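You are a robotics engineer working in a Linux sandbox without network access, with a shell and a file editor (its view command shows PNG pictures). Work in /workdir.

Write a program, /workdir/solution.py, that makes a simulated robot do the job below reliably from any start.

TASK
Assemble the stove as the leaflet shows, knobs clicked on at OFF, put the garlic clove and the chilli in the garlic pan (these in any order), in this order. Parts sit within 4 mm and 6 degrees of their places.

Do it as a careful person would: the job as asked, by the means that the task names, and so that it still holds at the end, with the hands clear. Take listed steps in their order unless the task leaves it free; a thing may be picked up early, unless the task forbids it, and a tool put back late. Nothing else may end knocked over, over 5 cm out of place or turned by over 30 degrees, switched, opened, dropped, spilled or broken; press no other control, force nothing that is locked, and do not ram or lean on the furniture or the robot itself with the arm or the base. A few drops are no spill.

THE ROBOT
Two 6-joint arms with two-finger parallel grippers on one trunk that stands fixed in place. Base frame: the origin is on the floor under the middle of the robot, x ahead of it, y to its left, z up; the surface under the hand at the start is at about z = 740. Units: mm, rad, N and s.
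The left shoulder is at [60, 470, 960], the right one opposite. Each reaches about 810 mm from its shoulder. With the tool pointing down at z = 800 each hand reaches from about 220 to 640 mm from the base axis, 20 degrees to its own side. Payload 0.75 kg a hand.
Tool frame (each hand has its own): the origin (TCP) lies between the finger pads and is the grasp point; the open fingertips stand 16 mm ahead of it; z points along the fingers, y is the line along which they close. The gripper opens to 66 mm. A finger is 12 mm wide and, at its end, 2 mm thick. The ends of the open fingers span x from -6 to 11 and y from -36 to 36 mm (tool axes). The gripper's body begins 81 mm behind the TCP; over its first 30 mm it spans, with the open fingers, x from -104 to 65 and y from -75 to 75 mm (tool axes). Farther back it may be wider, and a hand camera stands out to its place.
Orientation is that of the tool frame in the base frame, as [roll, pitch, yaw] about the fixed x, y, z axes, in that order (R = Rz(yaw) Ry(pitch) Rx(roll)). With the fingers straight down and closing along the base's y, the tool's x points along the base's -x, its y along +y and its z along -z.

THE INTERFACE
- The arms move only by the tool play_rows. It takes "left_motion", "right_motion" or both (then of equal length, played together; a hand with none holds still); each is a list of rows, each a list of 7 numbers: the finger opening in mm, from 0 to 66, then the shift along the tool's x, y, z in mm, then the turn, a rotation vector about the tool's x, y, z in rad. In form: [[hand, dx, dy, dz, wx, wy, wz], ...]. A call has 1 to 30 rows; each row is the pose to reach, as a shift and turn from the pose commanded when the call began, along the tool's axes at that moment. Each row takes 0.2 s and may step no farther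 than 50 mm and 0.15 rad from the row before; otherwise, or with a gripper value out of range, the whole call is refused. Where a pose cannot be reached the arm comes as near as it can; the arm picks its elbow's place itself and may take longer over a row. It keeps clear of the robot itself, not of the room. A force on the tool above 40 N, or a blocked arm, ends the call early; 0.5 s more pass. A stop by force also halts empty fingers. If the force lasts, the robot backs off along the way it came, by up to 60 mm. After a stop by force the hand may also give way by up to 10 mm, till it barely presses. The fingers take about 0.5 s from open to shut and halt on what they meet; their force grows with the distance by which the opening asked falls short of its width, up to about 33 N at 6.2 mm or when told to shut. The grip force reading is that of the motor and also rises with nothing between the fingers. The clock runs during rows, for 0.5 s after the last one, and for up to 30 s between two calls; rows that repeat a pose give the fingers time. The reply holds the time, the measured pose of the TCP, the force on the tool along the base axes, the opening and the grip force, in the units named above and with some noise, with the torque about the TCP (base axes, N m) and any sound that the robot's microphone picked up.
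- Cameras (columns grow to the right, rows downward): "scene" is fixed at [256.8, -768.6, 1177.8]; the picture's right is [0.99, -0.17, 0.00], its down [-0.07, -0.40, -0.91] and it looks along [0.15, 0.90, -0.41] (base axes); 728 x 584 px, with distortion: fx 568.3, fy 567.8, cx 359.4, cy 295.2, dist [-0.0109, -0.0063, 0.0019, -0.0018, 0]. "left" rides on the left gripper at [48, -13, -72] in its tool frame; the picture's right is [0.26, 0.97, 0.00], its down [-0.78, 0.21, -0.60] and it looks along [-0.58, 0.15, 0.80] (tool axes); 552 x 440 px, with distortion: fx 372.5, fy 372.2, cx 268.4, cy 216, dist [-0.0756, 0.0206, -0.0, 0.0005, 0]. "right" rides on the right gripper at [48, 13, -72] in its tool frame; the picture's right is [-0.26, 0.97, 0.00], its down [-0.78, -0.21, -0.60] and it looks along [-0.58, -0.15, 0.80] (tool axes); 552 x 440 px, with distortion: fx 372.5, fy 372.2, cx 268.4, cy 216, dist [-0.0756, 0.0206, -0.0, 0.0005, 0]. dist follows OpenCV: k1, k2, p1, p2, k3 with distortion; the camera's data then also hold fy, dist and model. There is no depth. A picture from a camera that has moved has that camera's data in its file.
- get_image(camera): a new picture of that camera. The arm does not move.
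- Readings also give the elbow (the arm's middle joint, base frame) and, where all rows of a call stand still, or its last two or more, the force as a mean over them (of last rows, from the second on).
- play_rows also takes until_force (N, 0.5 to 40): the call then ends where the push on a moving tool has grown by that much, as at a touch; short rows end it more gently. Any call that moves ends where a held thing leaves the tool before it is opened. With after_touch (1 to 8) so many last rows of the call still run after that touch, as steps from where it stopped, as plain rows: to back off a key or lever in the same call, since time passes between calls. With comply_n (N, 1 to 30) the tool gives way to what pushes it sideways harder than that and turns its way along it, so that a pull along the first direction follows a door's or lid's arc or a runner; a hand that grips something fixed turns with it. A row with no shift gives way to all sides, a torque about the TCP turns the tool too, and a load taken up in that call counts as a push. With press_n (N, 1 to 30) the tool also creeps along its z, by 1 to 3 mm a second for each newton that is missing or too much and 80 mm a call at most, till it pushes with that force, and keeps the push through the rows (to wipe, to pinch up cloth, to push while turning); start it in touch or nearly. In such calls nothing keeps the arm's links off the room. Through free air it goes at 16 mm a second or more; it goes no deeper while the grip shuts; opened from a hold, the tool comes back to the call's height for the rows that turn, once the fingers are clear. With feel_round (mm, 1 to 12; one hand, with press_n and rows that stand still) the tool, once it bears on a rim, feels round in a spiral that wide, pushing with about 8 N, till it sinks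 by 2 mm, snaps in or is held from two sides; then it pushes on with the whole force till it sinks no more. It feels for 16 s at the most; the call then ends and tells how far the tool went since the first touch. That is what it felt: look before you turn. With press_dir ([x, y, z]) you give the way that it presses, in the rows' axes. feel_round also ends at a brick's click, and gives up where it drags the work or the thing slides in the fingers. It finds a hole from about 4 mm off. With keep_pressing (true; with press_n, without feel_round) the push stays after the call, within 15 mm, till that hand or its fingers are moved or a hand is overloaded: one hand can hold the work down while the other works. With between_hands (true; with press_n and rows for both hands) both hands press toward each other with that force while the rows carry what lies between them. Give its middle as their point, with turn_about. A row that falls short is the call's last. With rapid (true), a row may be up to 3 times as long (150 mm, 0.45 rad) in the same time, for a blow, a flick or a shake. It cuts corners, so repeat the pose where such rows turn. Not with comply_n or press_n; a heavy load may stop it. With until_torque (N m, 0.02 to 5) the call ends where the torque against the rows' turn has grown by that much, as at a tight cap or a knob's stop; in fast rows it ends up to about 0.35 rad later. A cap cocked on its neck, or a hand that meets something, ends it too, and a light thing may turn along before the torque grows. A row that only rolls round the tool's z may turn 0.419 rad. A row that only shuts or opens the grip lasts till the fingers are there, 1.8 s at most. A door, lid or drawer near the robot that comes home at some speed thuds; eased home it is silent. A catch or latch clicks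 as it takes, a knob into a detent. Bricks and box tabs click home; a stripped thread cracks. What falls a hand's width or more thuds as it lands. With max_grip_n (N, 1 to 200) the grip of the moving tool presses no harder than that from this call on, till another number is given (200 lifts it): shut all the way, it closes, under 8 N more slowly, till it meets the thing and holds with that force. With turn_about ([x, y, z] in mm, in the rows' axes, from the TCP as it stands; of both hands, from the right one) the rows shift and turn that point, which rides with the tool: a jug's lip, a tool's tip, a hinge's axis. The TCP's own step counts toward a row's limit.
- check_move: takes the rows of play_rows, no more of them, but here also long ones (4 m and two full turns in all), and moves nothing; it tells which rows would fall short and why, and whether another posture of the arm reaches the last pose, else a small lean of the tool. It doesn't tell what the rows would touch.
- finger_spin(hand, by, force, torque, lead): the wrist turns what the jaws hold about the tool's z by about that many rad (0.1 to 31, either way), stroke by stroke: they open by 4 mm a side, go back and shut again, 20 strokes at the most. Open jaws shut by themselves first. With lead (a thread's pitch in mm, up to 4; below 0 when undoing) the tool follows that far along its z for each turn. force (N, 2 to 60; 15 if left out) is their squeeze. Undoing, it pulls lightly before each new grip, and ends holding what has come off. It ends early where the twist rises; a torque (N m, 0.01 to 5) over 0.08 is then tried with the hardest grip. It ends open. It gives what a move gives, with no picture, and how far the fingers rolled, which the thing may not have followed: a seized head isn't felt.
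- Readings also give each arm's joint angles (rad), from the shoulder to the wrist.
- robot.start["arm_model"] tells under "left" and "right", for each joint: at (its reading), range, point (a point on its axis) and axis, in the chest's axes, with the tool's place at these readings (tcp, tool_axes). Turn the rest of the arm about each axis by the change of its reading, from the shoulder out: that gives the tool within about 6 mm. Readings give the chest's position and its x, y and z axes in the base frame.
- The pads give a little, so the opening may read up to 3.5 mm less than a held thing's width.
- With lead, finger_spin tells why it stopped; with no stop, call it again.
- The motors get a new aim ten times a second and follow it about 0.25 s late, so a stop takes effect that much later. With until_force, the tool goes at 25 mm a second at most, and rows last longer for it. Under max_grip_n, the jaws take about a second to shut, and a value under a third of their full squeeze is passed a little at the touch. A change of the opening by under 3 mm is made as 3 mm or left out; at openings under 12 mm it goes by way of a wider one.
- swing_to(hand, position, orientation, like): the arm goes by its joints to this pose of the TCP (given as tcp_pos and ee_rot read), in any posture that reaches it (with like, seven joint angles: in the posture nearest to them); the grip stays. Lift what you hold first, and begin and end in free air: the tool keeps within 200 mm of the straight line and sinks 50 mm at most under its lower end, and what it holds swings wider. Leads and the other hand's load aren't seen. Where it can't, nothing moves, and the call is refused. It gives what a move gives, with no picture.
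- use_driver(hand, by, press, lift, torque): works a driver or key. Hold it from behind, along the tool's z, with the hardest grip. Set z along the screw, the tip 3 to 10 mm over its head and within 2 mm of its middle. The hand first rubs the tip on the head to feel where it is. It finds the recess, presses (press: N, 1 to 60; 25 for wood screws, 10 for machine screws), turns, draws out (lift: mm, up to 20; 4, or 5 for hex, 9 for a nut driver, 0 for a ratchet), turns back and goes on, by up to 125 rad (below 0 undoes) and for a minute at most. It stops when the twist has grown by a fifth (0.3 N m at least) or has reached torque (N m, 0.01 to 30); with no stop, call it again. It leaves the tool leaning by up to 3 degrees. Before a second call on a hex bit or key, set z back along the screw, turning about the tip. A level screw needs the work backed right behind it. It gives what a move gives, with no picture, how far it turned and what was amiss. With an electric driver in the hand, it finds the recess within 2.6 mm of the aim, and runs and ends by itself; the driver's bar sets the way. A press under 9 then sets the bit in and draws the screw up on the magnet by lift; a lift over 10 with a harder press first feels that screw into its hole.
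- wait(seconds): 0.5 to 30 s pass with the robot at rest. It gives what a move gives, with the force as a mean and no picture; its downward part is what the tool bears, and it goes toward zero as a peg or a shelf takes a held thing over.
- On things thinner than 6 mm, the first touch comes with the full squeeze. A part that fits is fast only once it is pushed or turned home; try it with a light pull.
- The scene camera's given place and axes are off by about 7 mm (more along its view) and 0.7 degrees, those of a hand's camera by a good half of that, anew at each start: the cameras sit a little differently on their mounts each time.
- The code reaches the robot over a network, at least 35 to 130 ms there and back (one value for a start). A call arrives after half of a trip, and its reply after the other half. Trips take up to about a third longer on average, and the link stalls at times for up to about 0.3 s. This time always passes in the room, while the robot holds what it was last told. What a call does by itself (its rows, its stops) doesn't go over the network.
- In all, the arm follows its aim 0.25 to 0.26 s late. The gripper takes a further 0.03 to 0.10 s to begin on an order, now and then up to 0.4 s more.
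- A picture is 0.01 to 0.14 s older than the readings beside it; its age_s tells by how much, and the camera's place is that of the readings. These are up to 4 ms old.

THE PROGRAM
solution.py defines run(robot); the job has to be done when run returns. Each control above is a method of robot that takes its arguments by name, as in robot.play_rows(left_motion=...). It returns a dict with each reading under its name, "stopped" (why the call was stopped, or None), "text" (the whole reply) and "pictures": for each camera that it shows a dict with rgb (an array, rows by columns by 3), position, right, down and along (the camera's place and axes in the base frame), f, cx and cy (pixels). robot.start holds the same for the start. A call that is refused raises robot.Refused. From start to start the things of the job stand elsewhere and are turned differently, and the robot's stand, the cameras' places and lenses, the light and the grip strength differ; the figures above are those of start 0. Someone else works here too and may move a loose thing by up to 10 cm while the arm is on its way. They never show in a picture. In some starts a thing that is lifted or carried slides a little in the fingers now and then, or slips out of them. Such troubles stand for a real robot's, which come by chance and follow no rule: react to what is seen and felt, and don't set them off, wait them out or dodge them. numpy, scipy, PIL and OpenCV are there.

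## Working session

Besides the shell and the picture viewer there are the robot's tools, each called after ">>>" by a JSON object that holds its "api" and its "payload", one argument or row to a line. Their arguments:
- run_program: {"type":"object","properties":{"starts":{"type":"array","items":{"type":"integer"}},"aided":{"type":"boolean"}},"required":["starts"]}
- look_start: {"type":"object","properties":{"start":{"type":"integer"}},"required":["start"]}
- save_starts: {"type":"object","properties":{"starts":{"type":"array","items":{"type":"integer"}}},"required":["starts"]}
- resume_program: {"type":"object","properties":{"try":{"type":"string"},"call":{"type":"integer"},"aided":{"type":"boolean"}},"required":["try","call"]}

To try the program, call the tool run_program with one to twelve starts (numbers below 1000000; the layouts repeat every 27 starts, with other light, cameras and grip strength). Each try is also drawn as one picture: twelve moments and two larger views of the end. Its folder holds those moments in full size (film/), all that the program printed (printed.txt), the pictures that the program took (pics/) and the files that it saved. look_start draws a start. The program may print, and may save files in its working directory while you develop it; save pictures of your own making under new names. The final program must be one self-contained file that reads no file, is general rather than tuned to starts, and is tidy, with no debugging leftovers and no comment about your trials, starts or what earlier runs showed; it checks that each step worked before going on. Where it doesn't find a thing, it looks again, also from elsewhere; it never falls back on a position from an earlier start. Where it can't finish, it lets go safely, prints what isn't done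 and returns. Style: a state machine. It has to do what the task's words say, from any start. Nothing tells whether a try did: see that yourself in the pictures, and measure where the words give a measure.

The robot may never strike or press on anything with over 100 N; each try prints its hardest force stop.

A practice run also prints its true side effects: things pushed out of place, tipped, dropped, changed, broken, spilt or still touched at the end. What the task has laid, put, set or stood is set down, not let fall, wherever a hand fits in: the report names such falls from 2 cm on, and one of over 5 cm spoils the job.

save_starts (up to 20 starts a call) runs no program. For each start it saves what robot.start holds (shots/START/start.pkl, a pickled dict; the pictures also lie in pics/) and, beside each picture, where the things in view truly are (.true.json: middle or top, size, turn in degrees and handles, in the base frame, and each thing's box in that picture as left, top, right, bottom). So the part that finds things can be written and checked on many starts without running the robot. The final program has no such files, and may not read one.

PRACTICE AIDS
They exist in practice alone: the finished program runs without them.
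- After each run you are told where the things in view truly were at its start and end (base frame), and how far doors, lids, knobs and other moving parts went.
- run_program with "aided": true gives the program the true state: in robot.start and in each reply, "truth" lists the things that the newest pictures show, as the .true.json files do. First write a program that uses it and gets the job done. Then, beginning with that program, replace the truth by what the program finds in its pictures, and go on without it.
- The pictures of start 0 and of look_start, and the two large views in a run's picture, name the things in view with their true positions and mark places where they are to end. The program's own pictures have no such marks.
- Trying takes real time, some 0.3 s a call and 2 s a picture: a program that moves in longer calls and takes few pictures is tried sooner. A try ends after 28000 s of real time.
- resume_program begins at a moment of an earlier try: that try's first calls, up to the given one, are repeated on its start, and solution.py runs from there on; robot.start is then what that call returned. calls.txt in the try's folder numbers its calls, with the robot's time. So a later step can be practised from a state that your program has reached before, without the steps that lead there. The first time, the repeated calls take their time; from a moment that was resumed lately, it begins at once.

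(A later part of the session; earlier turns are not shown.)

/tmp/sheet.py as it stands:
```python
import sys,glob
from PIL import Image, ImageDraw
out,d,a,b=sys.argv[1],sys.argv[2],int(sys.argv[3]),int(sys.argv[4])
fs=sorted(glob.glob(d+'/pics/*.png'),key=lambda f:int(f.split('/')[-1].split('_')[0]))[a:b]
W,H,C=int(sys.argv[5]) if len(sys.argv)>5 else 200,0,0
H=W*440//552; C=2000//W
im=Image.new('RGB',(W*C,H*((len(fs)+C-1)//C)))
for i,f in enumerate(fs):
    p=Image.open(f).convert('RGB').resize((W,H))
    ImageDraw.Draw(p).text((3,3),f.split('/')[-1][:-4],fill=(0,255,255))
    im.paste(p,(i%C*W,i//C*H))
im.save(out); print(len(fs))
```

```bash
cd /workdir; cat src/i_job.py
```

```text
# ---------------------------------------------------------------- the job

class State(enum.Enum):
    (CALIBRATE, SURVEY, PLAN, SEEK, APPROACH, GRASP, CARRY, SET_DOWN, CLICK, RELEASE, CHECK, CENTRE, RECOVER, REVIEW,
     FINISH) = range(15)


class Stopped(Exception):
    """A move in free air was cut short."""


SURVEY_SPOTS = {"right": [(-110, -370), (-110, -520), (30, -530), (30, -380), (170, -380), (170, -530)],
                "left": [(0, 380), (200, 380), (240, -80), (260, 0)]}
TRAY_KINDS = (BOWL, LARGE_HEAD, SMALL_HEAD, LARGE_CAP, SMALL_CAP, KNOB, SPOON, GARLIC, CHILLI)
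HUNTING_GROUND = box_points(np.arange(-160, 330, 160), np.arange(-720, 600, 160), [TABLE_Z])
CERTAIN, SURE, LIKELY = 0.76, 0.7, 0.6
HOVER, DROOP = 24.0, 35.0
CLICK_FORCES, CLICK_DEPTHS = (25, 30), (14, 28, 45)
MOST_TRIES, MOST_STOPS = 12, 20


class Job:
    """The state machine: each state is a method that returns the next state."""

    def __init__(self, robot):
        self.robot = robot
        self.arms = [Arm(robot, "left"), Arm(robot, "right")]
        self.scene = Scene()
        self.steps = leaflet()
        self.arm = self.step = self.move = self.held = self.source = None
        self.surveys = self.stops = self.setbacks = 0

    def run(self):
        state = State.CALIBRATE
        while state:
            try:
                state = getattr(self, state.name.lower())()
            except (Stopped, self.robot.Refused):
                state = State.RECOVER if state not in (State.CALIBRATE, State.FINISH) else None
            except Exception as fault:
                print(f"Fault in {state.name}: {fault!r}")
                state = State.FINISH if state is not State.FINISH else None
        undone = [step.name for step in self.steps if not step.done]
        print("Not done: " + "; ".join(undone) if undone else "All done.")

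    # ---- moving and looking

    def park(self):
        arm = self.arm
        if arm:
            home = arm.calibration.foot @ upright(330, -arm.mirror * 430, 950) @ DOWN
            self.travel(arm, home)
            self.arm = None

    def travel(self, arm, goal):
        """Brings the arm to the goal, the other one being out of the way."""
        if self.arm is not arm:
            self.park()
            self.arm = arm
        arm.synchronise()
        arm.drift = np.eye(4)
        load = self.load() if self.held is not None else None
        if not arm.follow(route(arm, self.scene, goal, load, 22 + 12 * self.setbacks)):
            raise Stopped

    def load(self):
        self.step.thing.pose = self.arm.pose @ self.held
        return self.step.thing

    def look(self, corrected=True):
        """A view from the working arm, whose own pose may be corrected by the stove where that shows."""
        arm = self.arm
        view = arm.view(arm.picture(), arm.joints)
        if self.held is not None:
            self.load()
        near = np.linalg.norm(LETTERING.points - view.pose[:3, 3], axis=1) < 190
        match = self.bare(view).locate(STOVE + LETTERING[near], (0.8, 0.8, 0.6, 0.003, 0.003, 0.003), (6, 4, 2.5, 2))
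        if corrected and match.visible.sum() > 25 and match.found > 0.75:
            arm.drift = match.pose @ inverse(view.pose) @ arm.drift
            view.pose = match.pose
        return view

    def bare(self, view):
        """The view without the things that lie on the stove or above it."""
        return view.without(hull for thing in self.scene.things if thing.pose[2, 3] > TRAY_Z + 25
                            for hull in thing.hulls())

    def relocate(self):
        """Looks whether the stove has been shifted; if so the frame follows it, and True is given."""
        views = [self.look_at((x, y, TOP_Z), 260, swing, self.arms[:1], False)
                 for x, y, swing in ((-80, -160, 0.0), (-80, 170, 0.0), (80, -170, 0.6), (80, 170, 0.6))]
        match = fit([self.bare(view) for view in views if view], STOVE, np.eye(4), (8, 8, 1e-3, 1e-5, 1e-5, 0.03),
                    (30, 18, 10, 5, 2.5))
        if match.found < 0.65 or np.abs(apply(match.pose, OUTLINE.points) - OUTLINE.points).max() < 1.5:
            return False
        back = inverse(match.pose)
        for arm in self.arms:
            arm.calibration.start_from(back @ arm.calibration.origin)
        self.scene.to_base = self.scene.to_base @ match.pose
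        for thing in self.scene.things:
            if thing.pose[2, 3] < TRAY_Z + 25 or thing is self.step.thing:
                thing.pose = back @ thing.pose
        return True

    def look_at(self, target, distance, swing=0.0, arms=None, corrected=True, exposed=False):
        """A view of the target from whichever arm can take it, or None."""
        for arm in arms or sorted(self.arms, key=lambda arm: np.linalg.norm(arm.shoulder - target)):
            pose = viewpoint(arm, self.scene, np.array(target, float), distance, swing, exposed=exposed)
            if pose is not None:
                arm.opening = OPEN
                self.travel(arm, pose)
                return self.look(corrected)
        return None

    def note_things(self, view, kinds, centre, radius):
        """Adds to the scene what the view shows of these kinds, standing on the table or on the stove."""
        for kind in kinds:
            for level in kind.levels:
                for thing in kind.candidates(view, (centre[0], centre[1], level), radius):
                    if thing.merit > LIKELY and abs(self.scene.floor(thing.pose[:3, 3]) - level) < 15:
                        self.scene.add(thing)

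    def missing(self):
        """The kinds of which fewer things are known than the job needs."""
        kinds = [step.kind for step in self.steps]
        known = [thing.kind.name for thing in self.scene.things if thing.headed]
        return [kind for kind in dict.fromkeys(kinds) if known.count(kind.name) < kinds.count(kind)]

    def guesses(self, view, centre, radius):
        """What in the view may be the step's thing, in any of its guises; the best first."""
        things = [thing for guise in self.step.kind.guises for thing in guise.candidates(view, centre, radius)]
        return sorted((thing for thing in things if thing.merit > 0.55 and self.scene.admits(thing)),
                      key=Thing.rank, reverse=True)

    def examine(self, guess):
        """The thing that close looks from three sides show where it was guessed to be, or None."""
        centre, sights, things = np.r_[guess.middle()[:2], guess.bottom()], {}, []
        for swing in (0.0, 1.1, -1.1):
            view = self.look_at(guess.focus(), 190 + guess.kind.radius / 2, swing, exposed=True)
            if view:
                sights[view] = self.guesses(view, centre, 25) + [guess]
                guess = guess if guess.headed else max(sights[view], key=Thing.rank)
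        for view, guesses in sights.items():
            for guise in self.step.kind.guises:
                things += [guise.confirm(each.pose, view, list(sights))
                           for each in [each for each in guesses if each.kind is guise][:2]]
        return max((thing for thing in things if thing.merit > CERTAIN and thing.headed and self.scene.admits(thing)),
                   key=Thing.rank, default=None)

    def verdict(self):
        """Marks the step as done if its thing sits right; otherwise gives the state that comes next for it."""
        step, offset = self.step, (self.step.thing.pose - self.step.places[0].pose)[:3, 3]
        step.done = step.misfit(step.thing) < 1 and step.places[0].clicks == step.clicked
        near = step.kind.rim and np.hypot(*offset[:2]) < 17 and offset[2] < 15 and not step.done
        step.nudges += bool(near)
        return State.CENTRE if near and (step.kind is BOWL or step.nudges % 5) else State.PLAN

    def track(self, view, thing, tilt=0.01):
        """The thing as this view shows it near its known pose, or None."""
        kind, tilt = thing.kind, max(tilt, thing.kind.sway / 3)
        spread = (2.5, 2.5, 1.5, tilt, tilt, min(0.1, 3 / kind.radius) if kind.period else 1e-4)
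        sights = [kind.near(view, thing.pose, thing.pose, spread, 40)]
        if (sights[0].merit < 0.85 or not sights[0].headed) and lean(thing.pose) < 0.15:
            sights += kind.candidates(view, thing.pose[:3, 3], 25)
        best = max(sights, key=Thing.rank)
        return best if best.merit > LIKELY and best.headed else None

    def inspect(self, step):
        """Measures where the step's thing lies, from two sides unless it is plainly right; tells whether it showed."""
        thing, kind, views = step.thing, step.kind, []
        tilt = 0.01 if kind.period else 0.04
        for swing in (0.0, 0.9, -0.9, 1.8):
            view = self.look_at(thing.focus(), 190 + kind.radius / 2, swing, self.arms)
            sight = view and self.track(view, thing, tilt)
            if sight:
                views = [view] + views * bool(np.linalg.norm((sight.pose - thing.pose)[:3, 3]) < 8)
                thing.pose = (kind.refine(views, sight.pose, (2, 2, 2, tilt, tilt, 0.03)) if views[1:] else sight).pose
                if len(views) == 2 or step.misfit(thing) < 0.7:
                    break
        return bool(views)

    # ---- handling

    def sight_load(self):
        """Measures how the thing lies in the fingers, if it shows there."""
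        view, kind, tool = self.look(), self.step.thing.kind, self.arm.pose
        pose, spread = tool @ self.held, (2.5, 1, 2, 0.012, 0.05, 0.015)
        if kind.hang:
            spread = (2, 1.5, 2.5, 0.04, 0.06, 0.04)
            droops = np.arange(0, kind.hang - slope_of(self.move.grasp) + 0.5, 0.07)
            pose = max((kind.near(view, tool, tool @ self.move.drooping(self.held, droop), spread, 10)
                        for droop in droops), key=Thing.rank).pose
        sight = kind.near(view, tool, pose, spread)
        if sight.merit > (LIKELY if kind.hang else SURE):
            self.held = inverse(tool) @ sight.pose

    def holding(self):
        return self.arm.opening == 0 and self.arm.width > max(0.8, self.step.thing.kind.width - 8)

    def resting(self):
        """The held thing's pose in the tool frame once its place bears it; one that hangs is levelled by that."""
        return self.move.drooping(self.held, 0.0) if self.step.kind.hang else self.held

    def over_goal(self, height):
        """The tool's pose that far over its last one; a hanging thing is kept with its heel over the heel's place."""
        move, heel, offset = self.move, self.step.kind.heel, np.array([0.0, 0.0, height])
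        if heel:
            heel = move.across * heel[0] + [0, 0, heel[1]]
            droop = max(0.0, min(height / np.linalg.norm(move.pivot - heel), move.droop(self.held)))
            offset[:2] = (move.goal[:3, :3] @ (apply(rocked(heel, move.across, droop), move.pivot) - move.pivot))[:2]
        return moved(move.goal, offset) @ inverse(self.resting())

    def height(self):
        return (self.arm.pose @ self.resting())[2, 3] - self.move.goal[2, 3]

    def lowest(self):
        """The height over its goal to which the held thing can go with the fingertips above its place's floor."""
        return self.move.place.floor - apply(self.over_goal(0.0), TIPS_Z * UP)[2]

    def bring(self, height, tolerance=None):
        """Moves the held thing to this height over its goal; gives the height at which it then is."""
        arm, tool = self.arm, self.over_goal(max(height, self.lowest()))
        if not (arm.settle(tool, tolerance, self.held[:3, 3]) if tolerance else arm.move(tool, 5.0, free=False)):
            raise Stopped
        return self.height()

    def push(self, force, **options):
        """Presses straight down with the force; gives the height over the goal that the thing comes to."""
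        arm = self.arm
        down = arm.pose[:3, :3].T @ [0, 0, -1]
        arm.play([arm.command] * 10, press_n=force, press_dir=down.tolist(), max_grip_n=200, **options)
        height = self.height()
        arm.synchronise()
        return height

    def astray(self, height):
        """Whether the held thing has stopped above or beside its seat, or a round one is tilted in the fingers."""
        if height > max(self.lowest(), 0) + 3.5 or np.hypot(*(self.load().pose - self.move.goal)[:2, 3]) > 7:
            return True
        if self.step.kind.period:
            return False
        self.sight_load()
        return lean(self.load().pose) > 0.055

    def let_go(self, opening, overlap=0.0):
        """Opens the fingers and draws them clear; they go on opening while one of them lies under the thing."""
        arm = self.arm
        arm.synchronise()
        arm.grip(opening)
        self.held, start = None, arm.pose
        for back in np.arange(3, overlap + 1, 3):
            arm.opening = opening + 2 * back
            arm.move(start @ shift(z=-back), free=False)
        if not arm.move(start @ shift(z=-BACK), 9.0):
            raise Stopped

    def try_again(self):
        """Carries the held thing to its goal anew or, if that keeps failing, back to where it was taken."""
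        self.setbacks += 1
        if self.setbacks == 3:
            self.move.place, self.move.goal = Place(self.source, tolerance=np.inf), self.source
            self.step.reviewed = False
        return State.CARRY if self.setbacks < 6 else State.FINISH

    # ---- the states

    def calibrate(self):
        """Finds the stove and fits both arms' errors to pictures of it."""
        left, right = self.arms
        shots = {arm: [(self.robot.start["pictures"][arm.side], arm.joints)] for arm in self.arms}
        for arm in self.arms:
            arm.synchronise()
        right.move(shift(330, -330, 1000) @ DOWN)
        for count, (x, y) in enumerate(itertools.product((400, 300, 520), (150, 330))):
            left.move(aimed(left, np.array([x, y, TOP_Z]), 320, 0.4, -0.2))
            shots[left].append((left.picture(), left.joints))
            stove = find_stove([left.view(*shot) for shot in shots[left]]) if count else None
            if stove is not None:
                break
        else:
            return State.FINISH
        self.scene.to_base = stove
        for arm in self.arms:
            arm.calibration.start_from(inverse(self.scene.to_base))
            for (x, y), distance, swing, pitch in CALIBRATION_VIEWS[arm.side]:
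                pose = viewpoint(arm, self.scene, np.array([x, y, TOP_Z]), distance, swing, pitch)
                if pose is not None:
                    self.travel(arm, pose)
                    shots[arm].append((arm.picture(), arm.joints))
            if calibrate(arm, shots[arm]) < 4:
                return State.FINISH
            self.scene.to_base = inverse(arm.calibration.foot)
        return State.SURVEY

    def survey(self):
        """Looks over the table round the stove for the things that are missing, each time from other places."""
        swing, scale = (0.0, 0.5, -0.5, 0.9)[self.surveys % 4], 1 + 0.12 * (self.surveys % 3)
        self.surveys += 1
        wanted = self.missing()
        for arm in self.arms[::-1]:
            kinds = [kind for kind in wanted if (kind in TRAY_KINDS) == (arm.side == "right") or self.surveys > 2]
            for x, y in SURVEY_SPOTS[arm.side] if kinds else ():
                view = self.look_at((x * scale, y * scale, TRAY_Z), 280 * scale, swing, [arm])
                if view:
                    self.note_things(view, kinds, (x * scale, y * scale), 190)
        return State.SURVEY if self.missing() and self.surveys < 3 else State.PLAN

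    def plan(self):
        """Chooses the thing, the arm and the grasp for the first step that isn't done."""
        step = self.step = next((step for step in self.steps if not step.done), None)
        if step is None or not step.reviewed:
            return State.REVIEW
        step.tries += 1
        if step.tries > MOST_TRIES:
            return State.FINISH
        wanted = sum(other.kind is step.kind and not other.done for other in self.steps)
        free = [thing for thing in self.scene.things if thing.kind is step.kind and thing.step is None]
        choice = [step.thing] if step.thing else sorted(free, key=Thing.rank)[-wanted:]
        if not choice:
            return State.SURVEY
        moves = {thing: plan(self.arms, self.scene, step, thing) for thing in choice if thing.headed}
        step.thing = min(choice, key=lambda thing: moves[thing].cost if moves.get(thing) else np.inf)
        step.thing.step, self.move = step, moves.get(step.thing)
        return State.APPROACH if self.move else State.SEEK

    def seek(self):
        """Looks for the step's thing, whichever way it lies: round its last place first, then farther and farther."""
        step, lost = self.step, self.step.thing
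        self.scene.things.remove(lost)
        last, refuted = lost.middle(), []
        grid = sorted(HUNTING_GROUND, key=lambda spot: np.linalg.norm((spot - last)[:2]))
        for count, spot in enumerate([last] * 3 + grid[:14] + [last] * 2):
            view = self.look_at((spot[0], spot[1], self.scene.floor(spot)), 260 + step.kind.radius / 2,
                                (0, 1.1, -1.1, 0.5, -0.5)[(count + step.tries - 1) % 5])
            levels = {*step.kind.levels, step.places[0].pose[2, 3]} if view else ()
            guesses = [guess for level in levels for guess in self.guesses(view, (spot[0], spot[1], level), 130)]
            for guess in sorted(guesses, key=Thing.rank, reverse=True)[:3]:
                if all(np.linalg.norm(guess.focus() - other.focus()) > 25 for other in refuted):
                    refuted.append(guess)
                    thing = self.examine(guess)
                    if thing:
                        step.thing, thing.step = thing, step
                        self.scene.things.append(thing)
                        step.confirmed = np.linalg.norm(thing.middle() - last) < 4
                        return self.verdict()
        return State.FINISH

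    def approach(self):
        """Brings the open fingers before the thing and looks whether it is still there."""
        step, arm, thing = self.step, self.move.arm, self.step.thing
        step.picks.append((arm, thing.pose @ self.move.pick))
        arm.opening = thing.kind.opening(self.move.twist)
        self.travel(arm, thing.pose @ self.move.pick @ shift(z=-BACK))
        sight = self.track(self.look(), thing) or step.confirmed and thing
        step.confirmed = False
        if not sight:
            return State.SEEK
        change = apply(sight.pose, thing.kind.corners) - apply(thing.pose, thing.kind.corners)
        thing.pose = sight.pose
        return State.GRASP if np.linalg.norm(change, axis=1).max() < 14 else State.PLAN

    def grasp(self):
        arm, thing, place = self.arm, self.step.thing, self.move.place
        tool, gape = thing.pose @ self.move.pick, arm.opening
        if not (arm.settle(tool @ shift(z=-24), 1.5) and arm.move(tool, 6.0, free=False)):
            raise Stopped
        if np.linalg.norm(arm.pose[:3, 3] - tool[:3, 3]) > 1.2:
            arm.move(tool, 6.0, free=False)
        before = arm.pose
        arm.grip(0, thing.kind.force)
        thing.pose = thing.pose @ turn(z=self.move.twist)
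        if not self.holding() or arm.width > thing.kind.width + 6:
            self.let_go(gape)
            return State.PLAN
        self.held = inverse(before if thing.kind.hang else arm.pose) @ thing.pose
        self.held[1, 3] = inverse(self.move.grasp)[1, 3]
        self.source, self.setbacks, arm.heard = thing.pose, 0, ""
        if abs(thing.pose[2, 3] - TRAY_Z) < 3 and lean(thing.pose) < 0.05:
            self.scene.vacated.append(thing.pose[:3, 3])
        on_spindle = place.clicks and np.linalg.norm(thing.pose[:3, 3] - place.pose[:3, 3]) < 6
        return State.CLICK if on_spindle else State.CARRY

    def carry(self):
        arm = self.arm
        if not arm.move(moved(arm.pose, (0, 0, 20)), 5.0):
            raise Stopped
        if self.step.kind.hang:
            self.held = self.move.drooping(self.held, self.step.kind.hang - slope_of(self.move.grasp))
        self.travel(arm, self.over_goal(self.move.place.entry + HOVER + DROOP * bool(self.step.kind.hang)))
        self.sight_load()
        return State.SET_DOWN if self.holding() else State.RECOVER

    def set_down(self):
        """Lines the thing up over its place and lowers it till it is borne."""
        place = self.move.place
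        for height in np.arange(self.height() - 18, place.entry + 15, -18):
            self.bring(height, 2.5)
        self.bring(place.entry + 7, 1.5)
        if place.exact:
            self.sight_load()
        self.bring(place.entry + 4, 0.7 if place.exact else 1.5)
        if place.gap is not None:
            self.bring(place.gap + 3)
            self.bring(place.gap)
            return State.RELEASE
        for aim in np.r_[np.arange(place.entry - 2, 2, -4), 0, -3, -6, -9]:
            height = self.bring(aim)
            if height - aim > (3.5 if aim > 0 else 2.2):
                break
        if place.entry and self.astray(height) and self.astray(self.push(10, feel_round=4)):
            return self.try_again()
        return State.CLICK if place.clicks else State.RELEASE

    def click(self):
        """Turns the knob to OFF if need be, and presses it harder and harder till it is heard to snap on."""
        arm = self.arm
        if abs(wrap(heading(self.load().pose) - heading(self.move.goal))) > 0.05:
            self.bring(self.height())
        for force in CLICK_FORCES:
            if "snap" not in arm.heard:
                self.push(force)
        for depth in CLICK_DEPTHS:
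            if "snap" not in arm.heard and arm.in_step:
                arm.move(moved(arm.pose, (0, 0, -depth)), 1.6, free=False)
                arm.play([arm.joints - arm.sag(arm.joints)])
        self.step.clicked |= "snap" in arm.heard
        return State.RELEASE

    def release(self):
        if self.height() < self.lowest() - 2:
            self.bring(self.lowest())
        thing, pose = self.step.thing, self.arm.pose @ self.resting()
        thing.pose = pose if thing.kind.waist else self.move.place.seated(pose)
        self.let_go(thing.kind.gape, self.move.place.overlap)
        self.setbacks = 0
        if thing.kind.waist:
            return State.SEEK
        return State.CHECK if self.move.place in self.step.places else State.PLAN

    def check(self):
        """Looks whether the thing sits in its place."""
        if not self.inspect(self.step):
            return State.SEEK
        return State.CHECK if self.step.misfit(self.step.thing) >= 1 and self.relocate() else self.verdict()

    def centre(self):
        """Presses a drip bowl home with the fingertips, or pushes the pan home with the pad of an open finger."""
        step, arm = self.step, self.arms[0]
        step.tries += 1
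        planner, opening = (pan_push, PUSH_GAPE) if step.kind is PAN else (bowl_press, 0.0)
        push = planner(arm, self.scene, step.thing, step.places[0].pose)
        if push is None or step.tries > MOST_TRIES:
            return State.PLAN
        (start, end, way), arm.opening = push, opening
        self.travel(arm, start @ shift(z=-BACK))
        if not arm.settle(start @ shift(z=-18), 1.0):
            raise Stopped
        arm.move(start, 5.0, free=False)
        extra = 0.0
        for _ in range(4):
            arm.move(moved(end, extra * way), 2.0, free=False)
            lack = (apply(end, TIPS_Z * UP) - apply(arm.pose, TIPS_Z * UP)) @ way
            extra = min(extra + lack, 6.0)
            if lack < 0.5:
                break
        arm.synchronise()
        arm.move(moved(arm.pose, -4 * way), free=False)
        arm.move(arm.pose @ shift(z=-BACK), 9.0)
        step.thing.pose = step.places[0].pose.copy()
        return State.CHECK

    def recover(self):
        """After a stop: a thing still held is carried anew, a lost one is sought."""
        self.stops += 1
        if self.stops > MOST_STOPS:
            return State.FINISH
        if self.held is not None and self.holding():
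            return self.try_again()
        lost = self.held is not None and self.load()
        self.setbacks = 0 if lost else min(self.setbacks + 1, 3)
        self.let_go(lost.kind.gape if lost else self.arm.opening)
        if not lost:
            self.relocate()
        return State.SEEK if lost else State.PLAN

    def review(self):
        """Looks again at the open parts that the coming step covers; a part that has shifted is done anew.

        All open parts are looked at when that step has failed, after the heads, after the pan and at the end.
        """
        coming, done = self.step, [step for step in self.steps if step.done]
        for count, step in enumerate(done):
            due = not coming or coming.tries or coming.covers(step) or done[-1].kind in (SMALL_HEAD, PAN)
            if due and not any(later.covers(step) for later in done[count:]):
                self.step, step.thing.pose = step, step.places[0].seated(step.thing.pose)
                if not self.inspect(step) or step.misfit(step.thing) > 1.25:
                    step.done, step.tries = False, step.tries + 1
                    return State.CHECK if step.tries <= MOST_TRIES else State.FINISH
        if coming:
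            coming.reviewed = True
        return State.PLAN if coming else State.FINISH

    def finish(self):
        """Lowers a thing still held till it touches, lets go and takes the hand away."""
        if self.held is not None:
            drop = TABLE_Z - self.load().pose[2, 3]
            self.arm.move(moved(self.arm.pose, (0, 0, drop)), 5.0, free=False, until_force=8)
            self.let_go(self.step.thing.kind.gape)
        self.park()
        return None


def run(robot):
    Job(robot).run()
```

```bash
cd /workdir; n=$(ls runs/043_start960/pics | grep -c png); python3 /tmp/sheet.py /tmp/s.png runs/043_start960 $((n-36)) $n 330; ls runs/043_start960/film
```

```text
36
00_0s.png
01_24s.png
02_80s.png
03_105s.png
04_165s.png
05_218s.png
06_313s.png
07_387s.png
08_533s.png
09_661s.png
10_863s.png
11_946s.png
```

View /tmp/s.png

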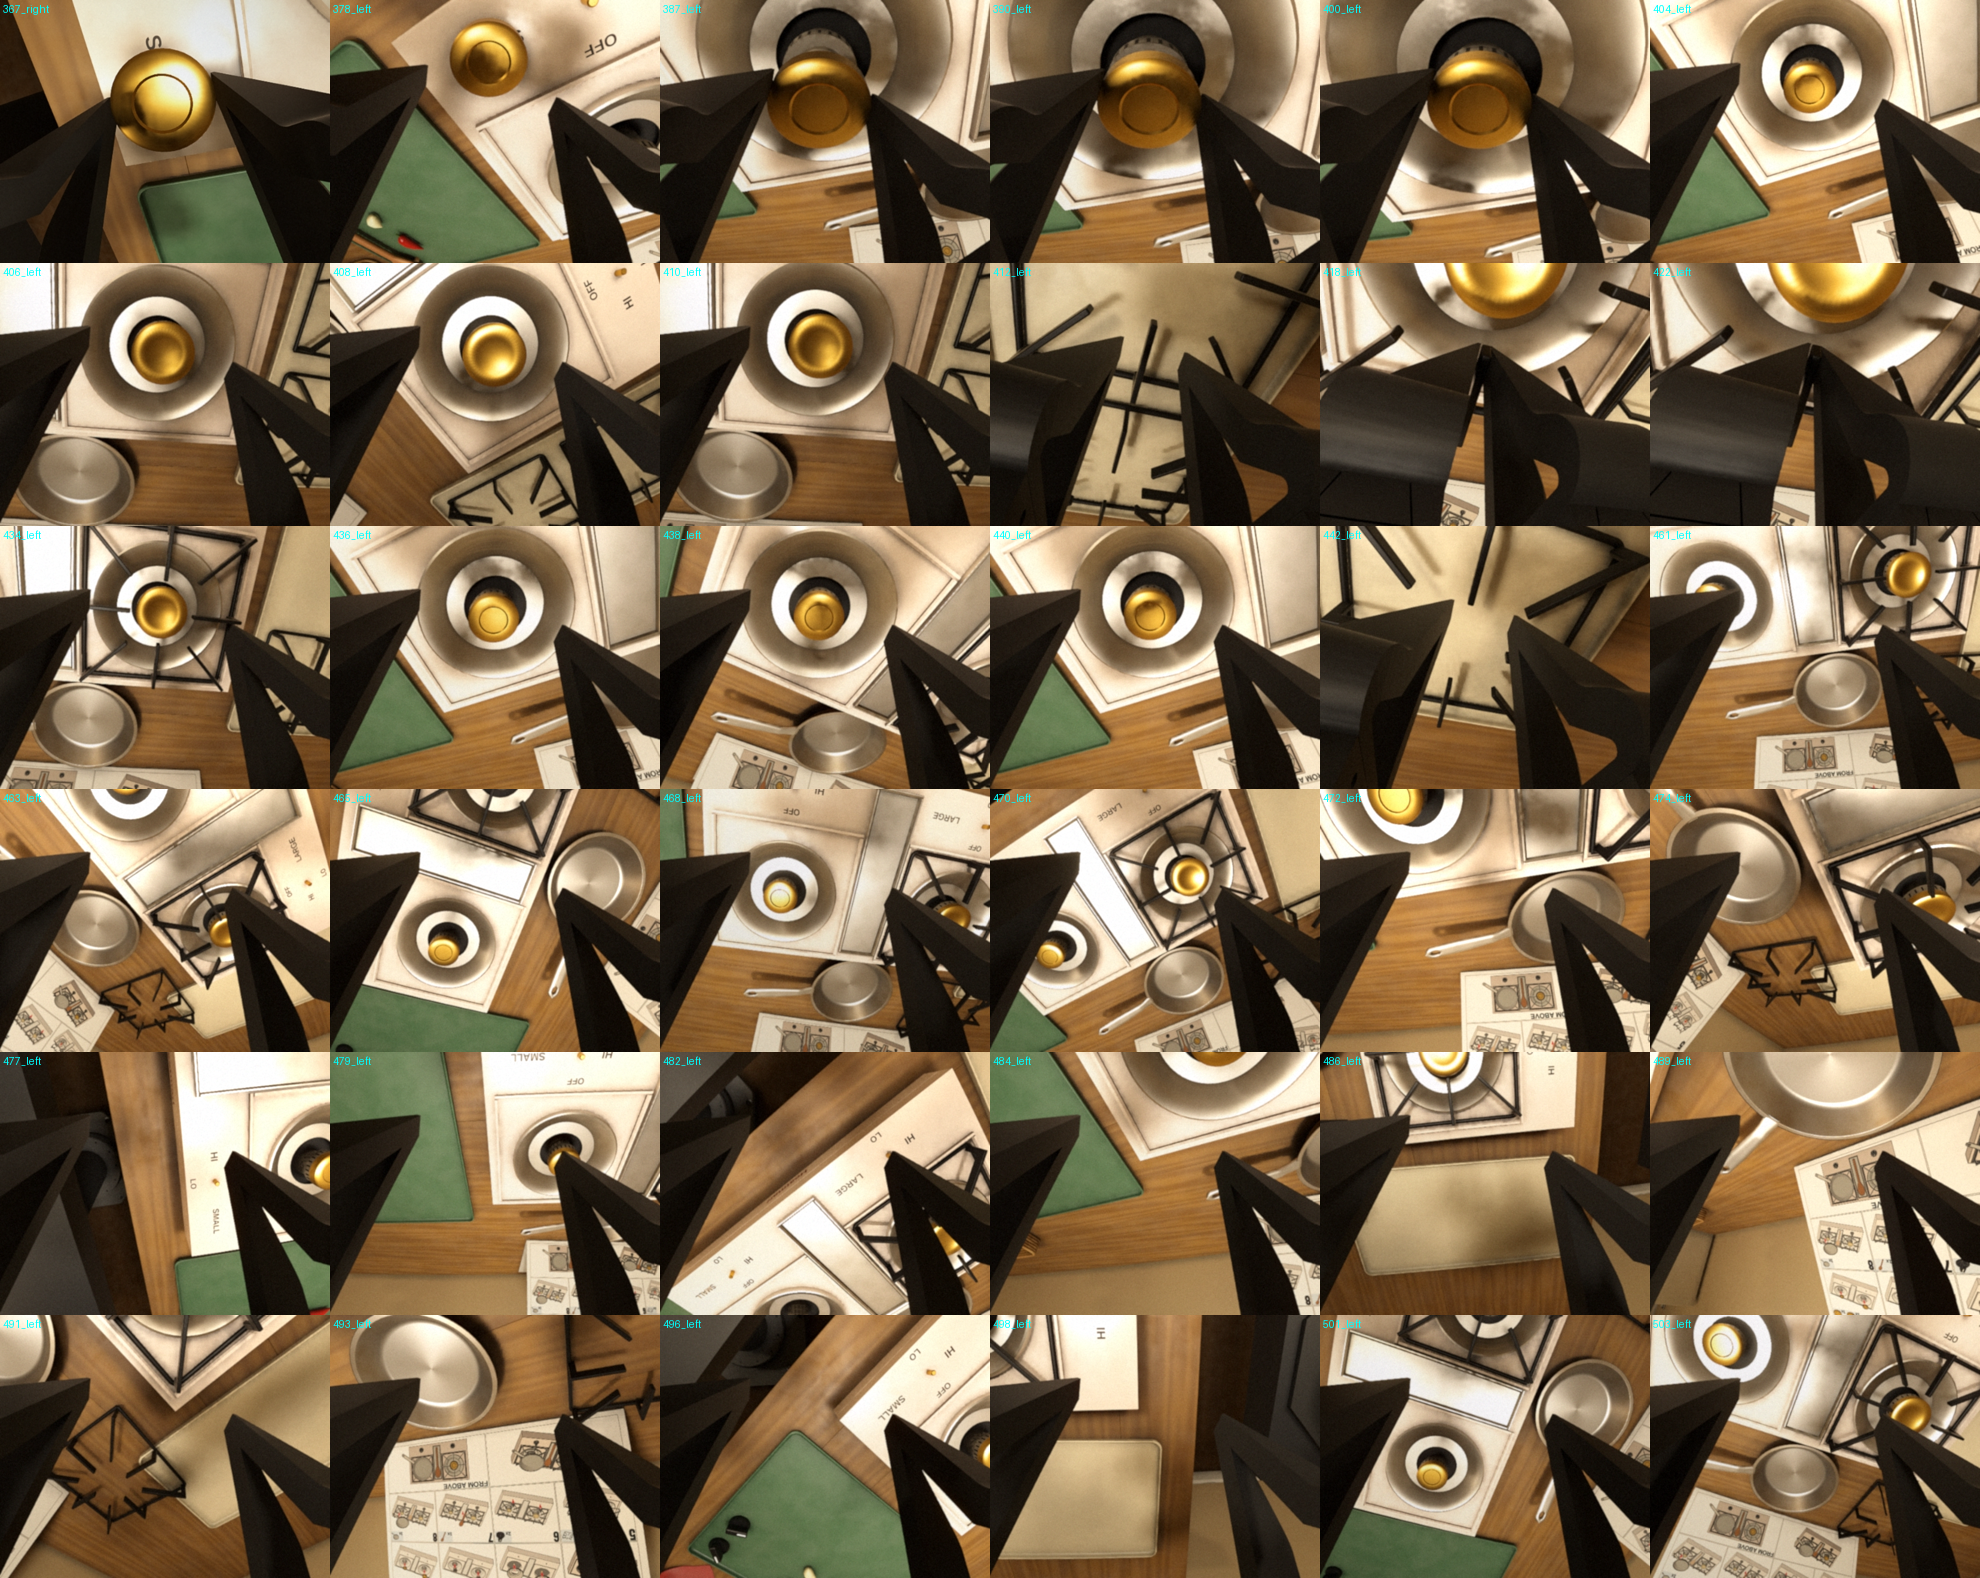

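```bash
cd /workdir; cat build.sh; ls tools src; cat runs/043_start960/pics/491_left.json; cat src/z_trace.py 2>/dev/null | head -150
```

```text
#!/bin/bash
cd /workdir; cat src/*.py > solution.py
if [ -n "$1" ]; then cat dev/log.py >> solution.py; for f in "$@"; do cat dev/$f.py >> solution.py; done; fi
python3 -c "
import os,tempfile; src=open('solution.py').read(); os.chdir(tempfile.mkdtemp()); exec(compile(src,'solution.py','exec'))" && wc -l solution.py
src:
a_geometry.py
b_vision.py
c_stove.py
d_arm.py
e_parts.py
f_scene.py
g_setup.py
h_plan.py
i_job.py

tools:
ba.py
base.py
c2.py
calls.py
cam.py
circ.py
core.py
crops.py
e1.py
e2.py
e3.py
e4.py
e5.py
e_a1.py
e_a2.py
e_a3.py
e_a4.py
ed.py
ev.py
fingers.py
fit.py
idn.py
jm.py
jumps.py
kin.py
lagfit.py
lay.py
leaf.py
leaf2.py
lg.py
marks.py
mfit.py
mkresume.py
mnt.py
mont.py
parts.py
pics.py
pl.py
plan1.py
prof.py
proto.py
reg.py
rl.py
slips.py
stove_ba.py
t1.py
t10.py
t100.py
t101.py
t102.py
t103.py
t104.py
t104b.py
t105.py
t106.py
t107.py
t108.py
t109.py
t11.py
t110.py
t111.py
t112.py
t113.py
t114.py
t115.py
t116.py
t117.py
t118.py
t119.py
t12.py
t120.py
t121.py
t13.py
t14.py
t15.py
t16.py
t17.py
t18.py
t19.py
t2.py
t20.py
t21.py
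t22.py
t23.py
t24.py
t3.py
t30.py
t31.py
t32.py
t33.py
t34.py
t35.py
t36.py
t37.py
t4.py
t40.py
t41.py
t42.py
t43.py
t44.py
t45.py
t5.py
t50.py
t51.py
t52.py
t6.py
t60.py
t61.py
t62.py
t63.py
t64.py
t65.py
t66.py
t67.py
t68.py
t69.py
t7.py
t70.py
t71.py
t72.py
t73.py
t74.py
t75.py
t76.py
t77.py
t78.py
t79.py
t8.py
t80.py
t81.py
t82.py
t9.py
t90.py
t91.py
t92.py
t93.py
t94.py
t95.py
t96.py
t97.py
t98.py
t99.py
tp.py
{"position": [554.5, 429.8, 1041.5], "right": [-0.7547, 0.6559, -0.0154], "down": [0.5648, 0.6615, 0.4934], "along": [0.3339, 0.3636, -0.8696], "f": 372.5, "cx": 268.4, "cy": 216.0, "fy": 372.2, "dist": [-0.0756, 0.0206, -0.0, 0.0005, 0], "model": "radial", "age_s": 0.048}
```

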